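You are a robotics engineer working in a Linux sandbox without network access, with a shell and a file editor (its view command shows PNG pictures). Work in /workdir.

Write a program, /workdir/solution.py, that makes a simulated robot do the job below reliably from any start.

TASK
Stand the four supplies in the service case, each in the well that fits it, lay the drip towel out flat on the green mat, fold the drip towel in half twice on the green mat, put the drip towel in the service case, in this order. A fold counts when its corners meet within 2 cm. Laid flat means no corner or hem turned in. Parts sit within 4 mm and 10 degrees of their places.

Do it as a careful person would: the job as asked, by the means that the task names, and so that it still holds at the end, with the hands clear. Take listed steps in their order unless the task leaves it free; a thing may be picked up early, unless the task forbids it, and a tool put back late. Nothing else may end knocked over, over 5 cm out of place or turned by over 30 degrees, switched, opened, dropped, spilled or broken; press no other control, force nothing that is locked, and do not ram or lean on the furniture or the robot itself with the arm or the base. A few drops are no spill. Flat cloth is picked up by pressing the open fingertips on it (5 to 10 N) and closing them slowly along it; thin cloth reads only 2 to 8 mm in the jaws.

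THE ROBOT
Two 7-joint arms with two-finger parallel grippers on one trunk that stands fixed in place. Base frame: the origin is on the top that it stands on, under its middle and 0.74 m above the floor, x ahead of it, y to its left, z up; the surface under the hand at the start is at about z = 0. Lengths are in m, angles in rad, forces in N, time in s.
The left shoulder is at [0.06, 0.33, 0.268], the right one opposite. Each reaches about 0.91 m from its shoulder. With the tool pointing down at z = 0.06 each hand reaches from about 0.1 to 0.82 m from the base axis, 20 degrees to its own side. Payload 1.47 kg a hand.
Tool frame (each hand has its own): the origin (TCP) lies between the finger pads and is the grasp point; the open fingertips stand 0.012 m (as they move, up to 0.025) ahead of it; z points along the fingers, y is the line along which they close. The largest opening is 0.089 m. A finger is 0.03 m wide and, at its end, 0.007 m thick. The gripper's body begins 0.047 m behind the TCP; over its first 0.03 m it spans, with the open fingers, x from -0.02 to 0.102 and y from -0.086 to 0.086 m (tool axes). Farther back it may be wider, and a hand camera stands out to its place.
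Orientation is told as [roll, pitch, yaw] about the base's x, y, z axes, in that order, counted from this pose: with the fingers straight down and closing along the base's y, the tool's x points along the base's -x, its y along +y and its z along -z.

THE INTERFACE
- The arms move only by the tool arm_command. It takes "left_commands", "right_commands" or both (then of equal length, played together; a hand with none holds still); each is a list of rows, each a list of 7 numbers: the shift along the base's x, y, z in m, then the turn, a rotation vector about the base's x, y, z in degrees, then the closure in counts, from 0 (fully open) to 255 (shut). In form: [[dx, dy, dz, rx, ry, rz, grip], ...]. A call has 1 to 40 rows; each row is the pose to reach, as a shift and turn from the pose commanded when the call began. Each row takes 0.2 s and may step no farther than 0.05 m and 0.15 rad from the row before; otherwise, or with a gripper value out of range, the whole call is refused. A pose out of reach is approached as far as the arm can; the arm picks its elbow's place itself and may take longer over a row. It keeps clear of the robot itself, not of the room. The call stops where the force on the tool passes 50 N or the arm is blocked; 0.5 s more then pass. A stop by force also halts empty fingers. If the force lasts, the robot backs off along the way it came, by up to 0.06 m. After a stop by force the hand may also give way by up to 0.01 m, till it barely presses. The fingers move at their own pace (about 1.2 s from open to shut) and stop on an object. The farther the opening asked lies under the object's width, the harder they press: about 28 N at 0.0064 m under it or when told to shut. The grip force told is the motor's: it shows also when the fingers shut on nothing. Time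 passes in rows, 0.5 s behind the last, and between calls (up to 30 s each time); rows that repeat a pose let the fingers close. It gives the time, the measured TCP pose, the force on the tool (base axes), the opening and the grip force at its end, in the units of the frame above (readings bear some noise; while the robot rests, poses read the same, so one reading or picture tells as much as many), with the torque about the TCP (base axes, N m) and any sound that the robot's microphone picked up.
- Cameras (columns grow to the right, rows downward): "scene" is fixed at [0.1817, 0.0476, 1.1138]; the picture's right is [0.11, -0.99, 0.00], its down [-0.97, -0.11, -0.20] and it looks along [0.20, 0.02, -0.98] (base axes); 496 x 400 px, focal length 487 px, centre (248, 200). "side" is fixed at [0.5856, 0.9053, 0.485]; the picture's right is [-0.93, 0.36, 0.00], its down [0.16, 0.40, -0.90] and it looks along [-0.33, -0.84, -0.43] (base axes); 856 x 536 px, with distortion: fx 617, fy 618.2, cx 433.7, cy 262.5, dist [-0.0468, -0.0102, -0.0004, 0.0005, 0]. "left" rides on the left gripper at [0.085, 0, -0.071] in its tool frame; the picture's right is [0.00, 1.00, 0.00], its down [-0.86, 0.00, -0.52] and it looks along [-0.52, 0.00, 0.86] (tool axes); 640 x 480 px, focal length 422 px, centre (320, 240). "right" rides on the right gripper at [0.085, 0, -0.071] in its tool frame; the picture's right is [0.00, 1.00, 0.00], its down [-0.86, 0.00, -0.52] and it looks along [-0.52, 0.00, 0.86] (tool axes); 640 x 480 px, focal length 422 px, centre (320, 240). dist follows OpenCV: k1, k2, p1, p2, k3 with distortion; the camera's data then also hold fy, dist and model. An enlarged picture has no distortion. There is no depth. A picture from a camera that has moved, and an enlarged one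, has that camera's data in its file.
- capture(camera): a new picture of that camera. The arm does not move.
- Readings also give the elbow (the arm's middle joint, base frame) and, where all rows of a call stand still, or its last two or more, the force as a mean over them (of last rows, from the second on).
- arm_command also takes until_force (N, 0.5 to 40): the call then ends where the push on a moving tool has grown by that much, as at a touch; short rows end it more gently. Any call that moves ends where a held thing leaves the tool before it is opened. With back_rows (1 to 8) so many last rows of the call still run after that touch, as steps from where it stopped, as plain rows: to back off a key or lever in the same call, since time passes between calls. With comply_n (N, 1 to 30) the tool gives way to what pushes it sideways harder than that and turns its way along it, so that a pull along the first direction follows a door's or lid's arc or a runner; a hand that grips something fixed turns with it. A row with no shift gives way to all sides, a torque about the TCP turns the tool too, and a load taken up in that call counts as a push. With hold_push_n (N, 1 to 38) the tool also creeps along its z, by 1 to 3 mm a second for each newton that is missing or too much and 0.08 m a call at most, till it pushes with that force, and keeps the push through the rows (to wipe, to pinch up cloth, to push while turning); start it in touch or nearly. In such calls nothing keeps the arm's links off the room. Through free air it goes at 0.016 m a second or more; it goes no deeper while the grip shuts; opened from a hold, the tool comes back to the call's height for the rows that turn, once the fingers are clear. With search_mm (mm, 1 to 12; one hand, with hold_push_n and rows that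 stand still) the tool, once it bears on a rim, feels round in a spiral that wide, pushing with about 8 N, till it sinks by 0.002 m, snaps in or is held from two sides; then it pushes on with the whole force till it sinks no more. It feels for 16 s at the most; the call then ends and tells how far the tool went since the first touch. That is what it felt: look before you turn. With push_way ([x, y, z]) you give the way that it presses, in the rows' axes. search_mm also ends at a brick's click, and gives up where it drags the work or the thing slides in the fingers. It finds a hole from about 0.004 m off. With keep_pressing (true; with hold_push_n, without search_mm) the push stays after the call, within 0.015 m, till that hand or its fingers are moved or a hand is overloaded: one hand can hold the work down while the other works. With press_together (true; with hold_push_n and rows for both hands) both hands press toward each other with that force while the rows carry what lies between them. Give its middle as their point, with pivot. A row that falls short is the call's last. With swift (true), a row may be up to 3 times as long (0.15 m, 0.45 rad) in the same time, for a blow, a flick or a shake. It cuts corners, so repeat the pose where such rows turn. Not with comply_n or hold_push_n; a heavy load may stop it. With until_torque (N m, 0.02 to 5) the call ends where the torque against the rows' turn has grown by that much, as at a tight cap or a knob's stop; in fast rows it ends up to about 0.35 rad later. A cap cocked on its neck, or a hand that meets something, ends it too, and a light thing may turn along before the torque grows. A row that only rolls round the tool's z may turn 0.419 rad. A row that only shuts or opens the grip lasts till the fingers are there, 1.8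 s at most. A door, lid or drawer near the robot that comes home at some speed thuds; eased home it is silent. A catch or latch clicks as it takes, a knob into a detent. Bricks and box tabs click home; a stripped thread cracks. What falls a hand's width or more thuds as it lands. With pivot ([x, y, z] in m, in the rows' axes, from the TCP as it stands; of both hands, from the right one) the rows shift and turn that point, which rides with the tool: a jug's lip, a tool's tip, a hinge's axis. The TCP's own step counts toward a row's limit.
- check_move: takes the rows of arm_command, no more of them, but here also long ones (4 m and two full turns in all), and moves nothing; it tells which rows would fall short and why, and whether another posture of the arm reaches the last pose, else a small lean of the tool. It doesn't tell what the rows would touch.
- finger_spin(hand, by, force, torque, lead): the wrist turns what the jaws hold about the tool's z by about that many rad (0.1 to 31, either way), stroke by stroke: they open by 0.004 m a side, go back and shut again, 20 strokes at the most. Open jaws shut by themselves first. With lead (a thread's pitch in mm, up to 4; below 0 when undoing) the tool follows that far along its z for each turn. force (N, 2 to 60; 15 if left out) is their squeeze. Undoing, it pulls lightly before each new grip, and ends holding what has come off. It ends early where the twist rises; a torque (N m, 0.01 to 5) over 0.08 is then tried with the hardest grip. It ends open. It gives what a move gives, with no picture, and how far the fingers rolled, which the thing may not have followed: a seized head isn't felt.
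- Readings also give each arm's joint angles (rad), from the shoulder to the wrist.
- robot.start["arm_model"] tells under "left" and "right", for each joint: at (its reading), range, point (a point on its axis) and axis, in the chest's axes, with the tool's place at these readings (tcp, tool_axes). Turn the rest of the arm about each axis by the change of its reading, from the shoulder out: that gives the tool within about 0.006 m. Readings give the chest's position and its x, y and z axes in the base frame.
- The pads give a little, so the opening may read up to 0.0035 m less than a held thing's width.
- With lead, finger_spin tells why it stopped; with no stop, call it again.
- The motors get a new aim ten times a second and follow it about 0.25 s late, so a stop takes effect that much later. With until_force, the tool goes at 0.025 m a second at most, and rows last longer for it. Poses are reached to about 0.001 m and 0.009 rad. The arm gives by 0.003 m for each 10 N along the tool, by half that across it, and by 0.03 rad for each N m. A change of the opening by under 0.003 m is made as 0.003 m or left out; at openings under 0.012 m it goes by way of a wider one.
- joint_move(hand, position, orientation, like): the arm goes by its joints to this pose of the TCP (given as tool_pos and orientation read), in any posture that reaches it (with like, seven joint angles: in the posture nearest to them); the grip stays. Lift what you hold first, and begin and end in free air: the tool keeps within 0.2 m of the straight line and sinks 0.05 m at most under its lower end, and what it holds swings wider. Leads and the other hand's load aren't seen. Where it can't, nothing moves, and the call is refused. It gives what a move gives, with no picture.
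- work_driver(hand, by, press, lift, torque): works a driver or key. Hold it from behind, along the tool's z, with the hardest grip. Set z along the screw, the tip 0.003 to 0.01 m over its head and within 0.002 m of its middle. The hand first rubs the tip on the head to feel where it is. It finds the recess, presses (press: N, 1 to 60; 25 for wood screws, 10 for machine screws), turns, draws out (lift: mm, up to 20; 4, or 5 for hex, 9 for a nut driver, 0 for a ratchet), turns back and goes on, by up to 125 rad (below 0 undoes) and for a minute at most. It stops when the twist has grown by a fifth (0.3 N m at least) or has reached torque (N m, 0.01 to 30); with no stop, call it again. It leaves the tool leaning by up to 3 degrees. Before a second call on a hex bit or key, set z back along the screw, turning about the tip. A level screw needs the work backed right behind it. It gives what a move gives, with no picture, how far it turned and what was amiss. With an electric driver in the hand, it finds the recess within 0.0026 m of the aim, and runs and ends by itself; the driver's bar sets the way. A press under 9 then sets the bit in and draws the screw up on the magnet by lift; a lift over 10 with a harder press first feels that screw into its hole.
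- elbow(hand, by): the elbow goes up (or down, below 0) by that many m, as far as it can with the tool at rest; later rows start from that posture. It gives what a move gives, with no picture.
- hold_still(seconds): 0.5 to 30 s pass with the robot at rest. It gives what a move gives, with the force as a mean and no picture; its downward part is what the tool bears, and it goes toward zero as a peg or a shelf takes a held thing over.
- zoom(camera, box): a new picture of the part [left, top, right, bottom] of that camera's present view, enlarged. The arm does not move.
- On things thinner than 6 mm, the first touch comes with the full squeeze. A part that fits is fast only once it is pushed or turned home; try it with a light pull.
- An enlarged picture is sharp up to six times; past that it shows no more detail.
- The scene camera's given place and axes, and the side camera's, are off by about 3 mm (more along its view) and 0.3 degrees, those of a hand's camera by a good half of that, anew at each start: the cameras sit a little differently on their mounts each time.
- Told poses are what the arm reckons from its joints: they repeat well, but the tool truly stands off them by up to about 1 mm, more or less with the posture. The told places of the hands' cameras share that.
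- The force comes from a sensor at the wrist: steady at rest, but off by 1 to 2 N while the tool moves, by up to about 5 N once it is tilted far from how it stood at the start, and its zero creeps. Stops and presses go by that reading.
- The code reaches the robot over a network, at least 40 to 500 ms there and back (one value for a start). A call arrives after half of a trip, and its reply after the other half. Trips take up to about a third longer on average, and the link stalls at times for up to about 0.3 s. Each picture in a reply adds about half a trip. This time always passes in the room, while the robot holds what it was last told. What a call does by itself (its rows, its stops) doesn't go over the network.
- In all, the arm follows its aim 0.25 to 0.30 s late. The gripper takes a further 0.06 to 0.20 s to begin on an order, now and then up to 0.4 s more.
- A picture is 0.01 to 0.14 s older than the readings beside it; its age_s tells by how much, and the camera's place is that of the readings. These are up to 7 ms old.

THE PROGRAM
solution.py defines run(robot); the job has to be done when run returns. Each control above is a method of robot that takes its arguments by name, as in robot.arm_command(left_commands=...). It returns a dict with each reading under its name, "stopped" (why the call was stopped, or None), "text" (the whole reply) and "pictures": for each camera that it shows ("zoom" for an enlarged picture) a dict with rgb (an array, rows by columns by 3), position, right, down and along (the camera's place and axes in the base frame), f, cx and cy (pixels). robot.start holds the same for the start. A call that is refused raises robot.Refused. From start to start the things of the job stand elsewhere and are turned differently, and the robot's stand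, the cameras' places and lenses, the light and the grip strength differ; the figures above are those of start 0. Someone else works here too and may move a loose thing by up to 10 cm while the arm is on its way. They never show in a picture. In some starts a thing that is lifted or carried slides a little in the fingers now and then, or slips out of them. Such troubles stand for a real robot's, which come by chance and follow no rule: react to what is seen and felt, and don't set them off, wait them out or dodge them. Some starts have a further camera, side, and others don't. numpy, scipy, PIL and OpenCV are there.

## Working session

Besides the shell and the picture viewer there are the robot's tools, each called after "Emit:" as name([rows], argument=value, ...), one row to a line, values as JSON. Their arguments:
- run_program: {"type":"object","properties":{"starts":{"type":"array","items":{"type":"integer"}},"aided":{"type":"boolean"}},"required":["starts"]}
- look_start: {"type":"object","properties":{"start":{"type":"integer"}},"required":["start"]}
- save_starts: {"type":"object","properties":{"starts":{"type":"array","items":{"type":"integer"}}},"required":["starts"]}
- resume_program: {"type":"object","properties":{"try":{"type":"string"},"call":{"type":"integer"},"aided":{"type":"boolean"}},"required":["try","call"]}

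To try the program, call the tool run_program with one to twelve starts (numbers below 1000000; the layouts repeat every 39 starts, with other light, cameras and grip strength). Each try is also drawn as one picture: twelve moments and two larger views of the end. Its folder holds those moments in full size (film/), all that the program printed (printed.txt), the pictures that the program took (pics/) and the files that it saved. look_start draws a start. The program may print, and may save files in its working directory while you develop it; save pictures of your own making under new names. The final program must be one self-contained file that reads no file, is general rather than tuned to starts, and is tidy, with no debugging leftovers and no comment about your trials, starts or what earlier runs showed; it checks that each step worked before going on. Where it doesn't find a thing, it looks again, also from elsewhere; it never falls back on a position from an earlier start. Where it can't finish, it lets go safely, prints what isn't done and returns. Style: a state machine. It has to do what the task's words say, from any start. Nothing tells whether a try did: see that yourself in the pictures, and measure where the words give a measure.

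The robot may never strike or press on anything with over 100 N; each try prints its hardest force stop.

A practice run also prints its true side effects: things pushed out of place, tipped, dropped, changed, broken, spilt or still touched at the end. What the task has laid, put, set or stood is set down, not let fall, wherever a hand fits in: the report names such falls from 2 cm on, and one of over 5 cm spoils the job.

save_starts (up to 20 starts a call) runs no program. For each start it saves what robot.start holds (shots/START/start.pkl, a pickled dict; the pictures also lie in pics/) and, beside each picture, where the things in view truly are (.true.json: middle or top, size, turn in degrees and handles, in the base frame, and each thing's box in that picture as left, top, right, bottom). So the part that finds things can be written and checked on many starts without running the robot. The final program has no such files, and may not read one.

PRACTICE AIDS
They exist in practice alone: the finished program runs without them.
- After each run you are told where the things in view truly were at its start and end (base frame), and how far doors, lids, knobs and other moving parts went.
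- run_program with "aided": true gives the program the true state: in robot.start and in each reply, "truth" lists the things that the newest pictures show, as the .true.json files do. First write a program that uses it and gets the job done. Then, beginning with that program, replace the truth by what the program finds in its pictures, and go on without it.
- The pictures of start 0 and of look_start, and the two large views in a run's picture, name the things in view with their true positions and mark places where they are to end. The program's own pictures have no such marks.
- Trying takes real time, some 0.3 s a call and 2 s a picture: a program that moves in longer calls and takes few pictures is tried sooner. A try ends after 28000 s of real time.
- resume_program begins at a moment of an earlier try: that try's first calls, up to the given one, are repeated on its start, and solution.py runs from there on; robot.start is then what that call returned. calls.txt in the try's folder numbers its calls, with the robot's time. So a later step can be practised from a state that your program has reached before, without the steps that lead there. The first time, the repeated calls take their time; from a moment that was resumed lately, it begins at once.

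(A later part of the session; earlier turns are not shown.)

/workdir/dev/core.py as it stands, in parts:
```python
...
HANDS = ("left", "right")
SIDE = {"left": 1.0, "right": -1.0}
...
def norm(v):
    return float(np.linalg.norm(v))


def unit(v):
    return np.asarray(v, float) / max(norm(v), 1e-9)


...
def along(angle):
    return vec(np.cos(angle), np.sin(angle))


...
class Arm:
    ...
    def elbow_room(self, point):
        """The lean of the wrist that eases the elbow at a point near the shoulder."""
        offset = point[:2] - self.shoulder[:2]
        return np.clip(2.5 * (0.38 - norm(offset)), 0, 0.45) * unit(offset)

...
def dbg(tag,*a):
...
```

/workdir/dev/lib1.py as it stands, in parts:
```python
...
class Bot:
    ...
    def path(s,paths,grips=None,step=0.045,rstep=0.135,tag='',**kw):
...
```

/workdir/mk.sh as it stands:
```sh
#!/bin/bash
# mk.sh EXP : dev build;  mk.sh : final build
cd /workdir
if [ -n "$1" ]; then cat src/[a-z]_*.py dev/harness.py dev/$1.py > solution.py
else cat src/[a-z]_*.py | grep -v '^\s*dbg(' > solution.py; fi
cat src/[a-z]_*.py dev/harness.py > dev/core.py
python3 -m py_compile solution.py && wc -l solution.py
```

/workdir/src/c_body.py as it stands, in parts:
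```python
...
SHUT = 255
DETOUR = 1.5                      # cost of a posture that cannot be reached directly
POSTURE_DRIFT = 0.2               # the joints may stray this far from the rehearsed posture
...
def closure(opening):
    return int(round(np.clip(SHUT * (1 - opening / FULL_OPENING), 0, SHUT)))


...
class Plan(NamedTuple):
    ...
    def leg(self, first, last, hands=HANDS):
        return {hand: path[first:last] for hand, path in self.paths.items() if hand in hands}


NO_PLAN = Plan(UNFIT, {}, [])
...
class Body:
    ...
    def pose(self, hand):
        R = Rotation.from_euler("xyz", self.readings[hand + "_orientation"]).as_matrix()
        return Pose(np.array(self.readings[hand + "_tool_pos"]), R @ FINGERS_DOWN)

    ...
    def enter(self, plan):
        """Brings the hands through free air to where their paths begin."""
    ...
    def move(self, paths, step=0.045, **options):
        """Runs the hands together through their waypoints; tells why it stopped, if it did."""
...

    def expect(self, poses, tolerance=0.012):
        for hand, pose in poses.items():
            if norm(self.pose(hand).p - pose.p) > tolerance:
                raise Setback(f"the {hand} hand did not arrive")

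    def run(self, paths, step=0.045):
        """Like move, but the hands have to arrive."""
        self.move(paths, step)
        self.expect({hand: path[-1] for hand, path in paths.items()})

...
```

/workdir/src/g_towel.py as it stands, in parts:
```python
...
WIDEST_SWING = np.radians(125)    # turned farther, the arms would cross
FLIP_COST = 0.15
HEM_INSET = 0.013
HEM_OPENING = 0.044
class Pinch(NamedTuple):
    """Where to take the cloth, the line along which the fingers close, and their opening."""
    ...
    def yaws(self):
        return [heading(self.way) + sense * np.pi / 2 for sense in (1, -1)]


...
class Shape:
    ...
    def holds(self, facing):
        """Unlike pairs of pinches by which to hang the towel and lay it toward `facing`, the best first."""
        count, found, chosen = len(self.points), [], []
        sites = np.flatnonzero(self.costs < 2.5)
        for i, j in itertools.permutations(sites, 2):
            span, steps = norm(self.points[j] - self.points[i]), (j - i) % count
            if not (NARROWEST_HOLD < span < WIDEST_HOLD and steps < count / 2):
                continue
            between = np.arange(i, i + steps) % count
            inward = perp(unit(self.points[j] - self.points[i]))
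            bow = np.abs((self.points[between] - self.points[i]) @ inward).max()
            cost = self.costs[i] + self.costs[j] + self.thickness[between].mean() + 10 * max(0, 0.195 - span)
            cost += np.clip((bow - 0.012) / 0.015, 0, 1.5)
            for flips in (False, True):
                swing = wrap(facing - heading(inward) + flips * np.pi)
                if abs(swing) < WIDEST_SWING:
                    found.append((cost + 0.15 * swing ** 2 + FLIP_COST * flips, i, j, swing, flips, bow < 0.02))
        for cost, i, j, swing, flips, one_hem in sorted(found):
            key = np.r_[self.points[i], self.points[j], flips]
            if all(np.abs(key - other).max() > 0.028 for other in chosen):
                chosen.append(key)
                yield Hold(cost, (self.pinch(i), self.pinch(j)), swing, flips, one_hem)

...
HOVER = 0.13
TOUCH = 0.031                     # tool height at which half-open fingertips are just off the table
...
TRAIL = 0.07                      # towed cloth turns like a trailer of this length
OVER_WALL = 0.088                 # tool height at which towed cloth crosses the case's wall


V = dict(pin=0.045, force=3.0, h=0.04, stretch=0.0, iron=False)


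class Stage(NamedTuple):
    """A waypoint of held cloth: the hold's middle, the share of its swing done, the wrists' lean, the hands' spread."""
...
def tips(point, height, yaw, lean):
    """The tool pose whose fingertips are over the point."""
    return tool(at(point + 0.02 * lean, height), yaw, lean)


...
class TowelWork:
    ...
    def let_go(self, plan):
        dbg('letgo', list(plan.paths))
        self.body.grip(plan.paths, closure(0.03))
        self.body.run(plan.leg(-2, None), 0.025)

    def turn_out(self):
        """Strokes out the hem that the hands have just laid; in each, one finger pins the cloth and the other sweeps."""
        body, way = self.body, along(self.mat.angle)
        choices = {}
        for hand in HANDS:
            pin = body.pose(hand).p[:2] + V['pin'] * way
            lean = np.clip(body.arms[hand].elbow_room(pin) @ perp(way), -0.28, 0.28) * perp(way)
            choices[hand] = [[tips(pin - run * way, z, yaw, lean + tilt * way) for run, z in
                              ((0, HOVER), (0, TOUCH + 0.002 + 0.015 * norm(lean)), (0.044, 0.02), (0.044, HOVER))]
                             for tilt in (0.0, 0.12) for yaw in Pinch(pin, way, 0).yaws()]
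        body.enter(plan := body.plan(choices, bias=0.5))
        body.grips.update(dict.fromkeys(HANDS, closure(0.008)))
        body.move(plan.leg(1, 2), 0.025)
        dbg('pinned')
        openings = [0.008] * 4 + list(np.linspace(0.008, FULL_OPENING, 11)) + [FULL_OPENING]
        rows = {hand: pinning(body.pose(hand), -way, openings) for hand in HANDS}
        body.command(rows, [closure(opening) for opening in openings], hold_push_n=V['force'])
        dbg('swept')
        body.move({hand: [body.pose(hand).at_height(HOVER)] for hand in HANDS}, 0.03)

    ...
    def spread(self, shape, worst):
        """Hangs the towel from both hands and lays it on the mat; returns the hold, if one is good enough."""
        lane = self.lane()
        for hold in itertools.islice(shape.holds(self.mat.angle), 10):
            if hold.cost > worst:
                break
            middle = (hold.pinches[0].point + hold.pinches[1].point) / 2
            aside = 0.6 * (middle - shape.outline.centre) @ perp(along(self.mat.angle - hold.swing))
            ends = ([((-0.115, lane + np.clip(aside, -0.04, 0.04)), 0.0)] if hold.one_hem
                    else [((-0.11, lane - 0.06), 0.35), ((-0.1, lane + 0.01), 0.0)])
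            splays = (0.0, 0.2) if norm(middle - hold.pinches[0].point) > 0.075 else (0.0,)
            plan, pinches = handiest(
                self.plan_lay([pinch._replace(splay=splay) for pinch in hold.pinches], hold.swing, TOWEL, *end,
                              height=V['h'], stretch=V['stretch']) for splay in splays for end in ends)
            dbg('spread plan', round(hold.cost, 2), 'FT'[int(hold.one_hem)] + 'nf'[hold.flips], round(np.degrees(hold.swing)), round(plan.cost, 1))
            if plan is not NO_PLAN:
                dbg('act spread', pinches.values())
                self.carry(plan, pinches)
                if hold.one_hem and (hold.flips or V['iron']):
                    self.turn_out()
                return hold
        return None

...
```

```bash
cd /workdir; cp -r src dev/src_bak_ctx11; python3 - <<'E'
import re
p='src/g_towel.py'; s=open(p).read()
s=s.replace("""FLIP_COST = 0.15
""","""FLIP_GAIN = 0.2                   # a towel laid on its other face comes to lie smoother
""")
s=s.replace("cost + 0.15 * swing ** 2 + FLIP_COST * flips","cost + 0.15 * swing ** 2 - FLIP_GAIN * flips")
s=s.replace("""

V = dict(pin=0.045, force=3.0, h=0.04, stretch=0.0, iron=False)
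""","")
s=s.replace("""OVER_WALL = 0.088 ""","""STRETCH = 0.012                   # each hand moves this far out as the open towel lands, to draw it smooth
OVER_WALL = 0.088 """)
s=s.replace("height=V['h'], stretch=V['stretch'])","stretch=STRETCH)")
s=s.replace("if hold.one_hem and (hold.flips or V['iron']):","if hold.one_hem and hold.flips:")
old=s[s.index("        body, way = self.body, along(self.mat.angle)\n        choices = {}"):s.index("        body.grips.update(dict.fromkeys(HANDS, closure(0.008)))")]
new='''        body, way = self.body, along(self.mat.angle)
        left, right = (body.pose(hand).p[:2] for hand in HANDS)
        choices = {}
        for hand in HANDS:
            out = SIDE[hand] * unit(left - right)
            pin = (left + right) / 2 + np.clip(norm(left - right) / 2, 0.09, 0.1) * out + 0.042 * way
            ease = np.clip(body.arms[hand].elbow_room(pin) @ out, -0.28, 0.28)
            choices[hand] = [[tips(pin - run * way, z, yaw, lean * out + tilt * way) for run, z in
                              ((0, HOVER), (0, TOUCH + 0.002 + 0.015 * abs(lean)), (0.044, 0.02), (0.044, HOVER))]
                             for lean, tilt in ((ease, 0.0), (ease, 0.12), (ease / 2 + 0.1, 0.12))
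                             for yaw in Pinch(pin, way, 0).yaws()]
        plan = body.plan(choices, bias=0.4)
        dbg('turn out', plan.cost)
        if plan is NO_PLAN:
            return
        body.enter(plan)
'''
s=s.replace(old,new)
s=s.replace("hold_push_n=V['force']","hold_push_n=2.5")
s=s.replace("self.body.run(plan.leg(-2, None), 0.025)","self.body.run(plan.leg(-2, None), 0.025, tolerance=0.04)")
open(p,'w').write(s)
p='src/c_body.py'; s=open(p).read()
s=s.replace('''    def expect(self, poses, tolerance=0.012):''','''    def expect(self, poses, tolerance=ARRIVED):''')
s=s.replace('''    def run(self, paths, step=0.045):''','''    def run(self, paths, step=0.045, tolerance=ARRIVED):''')
s=s.replace('''        self.move(paths, step)
        self.expect({hand: path[-1] for hand, path in paths.items()})''','''        self.move(paths, step)
        self.expect({hand: path[-1] for hand, path in paths.items()}, tolerance)''')
s=s.replace('''DETOUR = 1.5 ''','''ARRIVED = 0.012                   # a hand this near its aim has arrived
DETOUR = 1.5 ''')
open(p,'w').write(s)
E
grep -n "V\[" src/*; ls runs/039*/ | head -20; ls runs/039*/pics | head; python3 dev/sum2.py 038 | cut -c1-330; grep -h "^in tray\|^stowed\|^lies in" runs/038*/log.txt | cut -c1-260
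```

```text
calls.txt
film
film.png
log.txt
pics
printed.txt
solution.py
x001_touch_s.json
x001_touch_s.png
x002_touch_s.json
x002_touch_s.png
000_left.json
000_left.png
000_right.json
000_right.png
000_scene.json
000_scene.png
000_side.json
000_side.png
028_side.json
028_side.png
== 84551 ('705', '1838') <the left arm cannot go there> Q228 draw S145 [0.87 Tn 72 6.6] spread 0.88 [0.41 Tn 87 5.2] spread 0.98 fold !FOLD_ONCE: stopped in row 16 (left hand): the held S35 [0.5 Tf -4 1.1] spread S89 [2.24 Tf -10 4.0] spread S70 [1.41 Tf 2 5.0] spread 0.97 fold S6 fold2 w36 w50 !FOLD_AGAIN: stopped in row 19 (ri
== 123852 ('561', '1492') <the left hand did not arrive> <the left arm cannot go there> Q223 draw Q205 draw Q249 draw S199 [1.13 Tn -99 5.7] spread 0.97 fold S4 fold2 w43 w52 b:Q27 c:Q7 Q7 stow w49 Q6
== 154567 ('1005', '2513') <the left arm cannot go there> !STAND: stopped (left hand): the arm was blocke <the left hand did not arrive> Q229 draw Q256 [3.75 Ff -27 0.6] spread 0.71 [0.35 Tf -39 1.8] spread 0.89 [0.62 Tf 2 1.4] spread 0.89 [0.68 Tf 7 1.3] spread 0.91 [0.66 Tf 5 1.4] spread 0.89 [0.84 Tn -80 1000.0] [1.02 Tf -80 
== 175610 ('916', '2081') srch Q227 draw Q202 draw S170 [2.42 Ff 5 2.5] spread 0.69 [0.78 Tf -54 2.5] spread 0.72 [1.27 Tf 2 1.3] spread 0.69 [1.5 Tf 8 1.7] spread 0.71 [1.04 Tn -82 1000.0] [1.33 Tf 98 1000.0] [1.89 Tn -82 1000.0] [2.15 Ff 66 4.6] spread <the right arm cannot go there> 0.71 [1.06 Tn -82 1000.0] [1.35 Tf 98 1000.
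== 272218 ('883', '2417') Q206 draw Q337 draw S180 [0.83 Tn 73 1.4] spread 0.93 [0.26 Tf 2 1.6] spread 0.89 [0.37 Tf 1 1.6] spread 0.97 [0.45 Tf -72 4.6] spread 0.99 [0.23 Tf 3 3.9] spread 0.96 [0.72 Tn -92 1000.0] [0.81 Tn 89 1000.0] [0.83 Tf 88 4.8] spread 0.9 [0.44 Tf 1 4.2] spread 0.87 [0.39 Tf 1 1.6] spread 0.91 [0.57 Tf 5 
== 329875 ('858', '2065') !STAND: stopped in row 2 (left hand): it sank a srch Q211 draw S135 [0.72 Tn 79 2.9] spread 0.97 [0.21 Tf 0 1.1] spread 0.98 [0.65 Tf -80 1.4] spread 0.89 [0.31 Tf 2 1.0] spread 0.9 [0.44 Tf 8 1.0] spread 0.91 [0.6 Tf 8 1.1] spread 0.91 [0.48 Tf 6 1.1] spread 0.91 [0.79 Tf 5 1.1] spread 0.91 [0.49 Tf 6 
== 489037 ('777', '2014') srch Q235 draw Q219 [2.52 Ff 25 6.7] spread 0.72 [0.45 Tf -41 1.9] spread 0.88 [0.21 Tf 0 1.6] spread 0.99 [0.41 Tf 6 1.5] spread 0.98 [0.5 Tn 97 1000.0] [0.53 Tf -83 1000.0] [0.58 Tn -83 1000.0] [0.81 Tn 97 1000.0] [0.81 Tn 97 4.7] spread 0.97 fold S4 fold2 w35 w38 !FOLD_AGAIN: stopped in row 14 (left 
== 578296 ('885', '2042') !STAND: stopped in row 2 (left hand): it sank a srch !STAND: stopped in row 2 (left hand): it sank a srch Q215 draw Q338 draw !FLATTEN: stopped in row 18 (right hand): the hel Q150 draw Q139 draw Q165 [6.42 Ff 63 2.5] spread Q178 draw 0.63 [2.05 Tn -91 1000.0] [2.17 Tf 89 4.5] spread 0.68 [0.83 Tn -82 5
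== 607411 ('460', '1112') Q211 draw 0.7 [0.34 Tn -80 4.9] spread 0.99 fold S4 fold2 w36 w44 b:Q28 c:Q11 Q11 stow w44 Q64
== 637059 ('618', '1676') !STAND: stopped in row 2 (left hand): it sank a srch Q231 draw S178 [0.85 Tn 78 4.9] spread 0.95 [0.25 Tf 1 4.0] spread 0.99 [0.49 Tn -98 2.4] spread 0.97 [0.24 Tf 0 1.7] spread 0.97 [0.6 Tn 93 1000.0] [0.6 Tf 3 1.6] spread 0.99 [0.65 Tn 14 6.1] spread 0.97 fold S11 fold2 w38 w49 b:Q56 c:Q10 Q10 stow w3
== 731309 ('491', '1232') !STAND: stopped in row 2 (left hand): it sank a srch !STAND: stopped in row 2 (left hand): it sank a srch Q221 draw S192 draw 0.64 [0.58 Tf 79 2.1] spread 0.9 [0.16 Tf 0 1.8] spread 0.99 fold S6 fold2 w36 w41 b:Q23 c:Q16 Q15 stow w41 Q14
== 836590 ('884', '2100') Q215 draw Q198 [3.97 Ff -37 2.2] spread S156 [2.41 Tf 10 3.8] spread 0.78 [0.92 Tf -3 3.5] spread 0.89 [0.55 Tf 10 1.5] spread 0.87 [0.63 Tf 5 1.5] spread 0.9 [0.97 Tf 9 1.4] spread 0.86 [0.85 Tf 7 1.2] spread 0.89 [0.96 Tn 91 1000.0] [1.09 Tf -89 1000.0] [1.29 Tf 2 1.1] spread 0.91 [0.71 Tf 7 1.3] spre
stowed 0.24 top 0.029 z [10, 8, 7, 5] d [1, 1, 6, 5, 1, 6] [[213, 337], [212, 336], [212, 337], [218, 337]]
in tray [[74, -77], [76, -76], [75, -77], [70, -75]] [[-69, 58], [-80, -79], [75, -77], [71, 76]]
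lies in True -0.012002196163854742 [0.167 0.161] 0.25526451727436433
stowed 0.26 top 0.021 z [21, 9, 6, 5] d [6, 5, 8, 4, 3, 10] [[305, 188], [311, 186], [306, 185], [303, 192]]
in tray [[-54, 97], [-60, 95], [-56, 99], [-50, 95]] [[-83, -59], [66, -82], [96, 72], [-56, 99]]
lies in True 0.0024358133844697427 [0.166 0.165] 0.2686850030681932
stowed 0.26 top 0.039 z [7, 5, 14, 9] d [10, 50, 64, 4, 60, 14] [[334, 205], [325, 210], [275, 215], [338, 206]]
in tray [[-69, 79], [-59, 76], [-9, 80], [-73, 77]] [[-69, -78], [80, -78], [84, 76], [-73, 77]]
lies in True -0.006167237340519466 [0.167 0.165] 0.2693255292288855
stowed 0.26 top 0.021 z [16, 5, 6, 8] d [9, 8, 1, 0, 1, 9] [[319, 220], [311, 224], [318, 220], [319, 220]]
in tray [[-62, 95], [-54, 93], [-61, 95], [-62, 95]] [[-80, -60], [72, -76], [90, 78], [-62, 95]]
lies in True 0.00011681540499097753 [0.166 0.166] 0.2724144992903057
stowed 0.27 top 0.023 z [7, 10, 5, 5] d [4, 13, 11, 4, 14, 4] [[354, 315], [352, 319], [362, 327], [356, 318]]
in tray [[-76, -73], [-72, -71], [-64, -81], [-73, -75]] [[-76, -73], [84, -73], [86, 78], [-71, 83]]
lies in True -0.009993401136724728 [0.171 0.167] 0.275425973877564
stowed 0.25 top 0.02 z [5, 10, 8, 6] d [6, 4, 4, 7, 9, 4] [[433, 377], [429, 373], [427, 370], [431, 370]]
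in tray [[64, 83], [68, 79], [71, 77], [71, 81]] [[71, 81], [-84, 77], [-84, -78], [74, -78]]
lies in True -0.00810878321069737 [0.166 0.166] 0.27401925141787337
```

```bash
cd /workdir; cat dev/sum2.py
```

```text
import sys,glob,re,json,numpy as np
RUN=sys.argv[1]
def sp(l):
    C=np.array(json.loads(l[l.index('[['):])); d=sorted(np.hypot(*(C[i]-C[j])) for i in range(4) for j in range(i)); lo=float(l.split(' top')[0].split()[-1])
    return lo,d
for d in sorted(glob.glob(f'/workdir/runs/{RUN}_start*/'),key=lambda d:int(d.split('start')[-1].strip('/'))):
    out=[]; st=None; sup=''
    for l in open(d+'log.txt'):
        l=l.rstrip()
        if l.startswith('STATE'): st=l.split()[1]
        if l.startswith('variant'): out.append(l[8:].replace("'",'').replace(' ',''))
        elif l.startswith('SUPPLIES'): sup=l
        elif l.startswith('searched'): out.append('srch')
        elif l.startswith('SETBACK'): out.append('<'+l[8:60]+'>')
        elif l.startswith('act'): out.append(l.split()[1])
        elif l.startswith('spread plan'): out.append('['+' '.join(l.split()[2:])+']')
        elif l.startswith('pinched') and st in('FOLD_AGAIN','STOW'): out.append('w%.0f'%(1e4*w))
        elif l.startswith(('towel ','stowed ','  st ')) and '[[' in l:
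            lo,dd=sp(l); tag=l.split()[1]+':' if l.startswith('  st') else ''
            if l.startswith('  st a'): continue
            out.append(f'{tag}{lo}' if lo>0.6 and not tag else f'{tag}S{dd[1]:.0f}' if lo>0.4 and not tag else f'{tag}Q{dd[-1]:.0f}')
        elif l.startswith(('Traceback','  File')) or 'Error' in l[:30]: out.append('!!'+l[:80])
        elif 'STOP' in l and 'until' not in l: out.append('!'+st+':'+l.split('STOP')[1][:40])
        m=re.search(r' w=([\d.]+)',l)
        if m: w=float(m.group(1))
    t=re.findall(r'\[(\d+)\.\d/(\d+)\]',open(d+'log.txt').read())[-1]
    print('==',d.split('start')[-1].strip('/'),t,' '.join(out))
    if len(sys.argv)>2: print('    ',sup)
```

```bash
cd /workdir
./mk.sh exp22; cd dev; python3 t5.py spread 2 26 2>&1 | tail -8; python3 -c "
import random
random.seed(41)
print([random.randrange(1000,25000)*39+l for l in (2,3,5,6,8,9,11,15,18,22,26,31)])"
```

```text
2175 solution.py
2 spread 2.4/3s
26 spread 3.0/2s
[525917, 463557, 333845, 251166, 531812, 777552, 920957, 401247, 745776, 392713, 529139, 973978]
```

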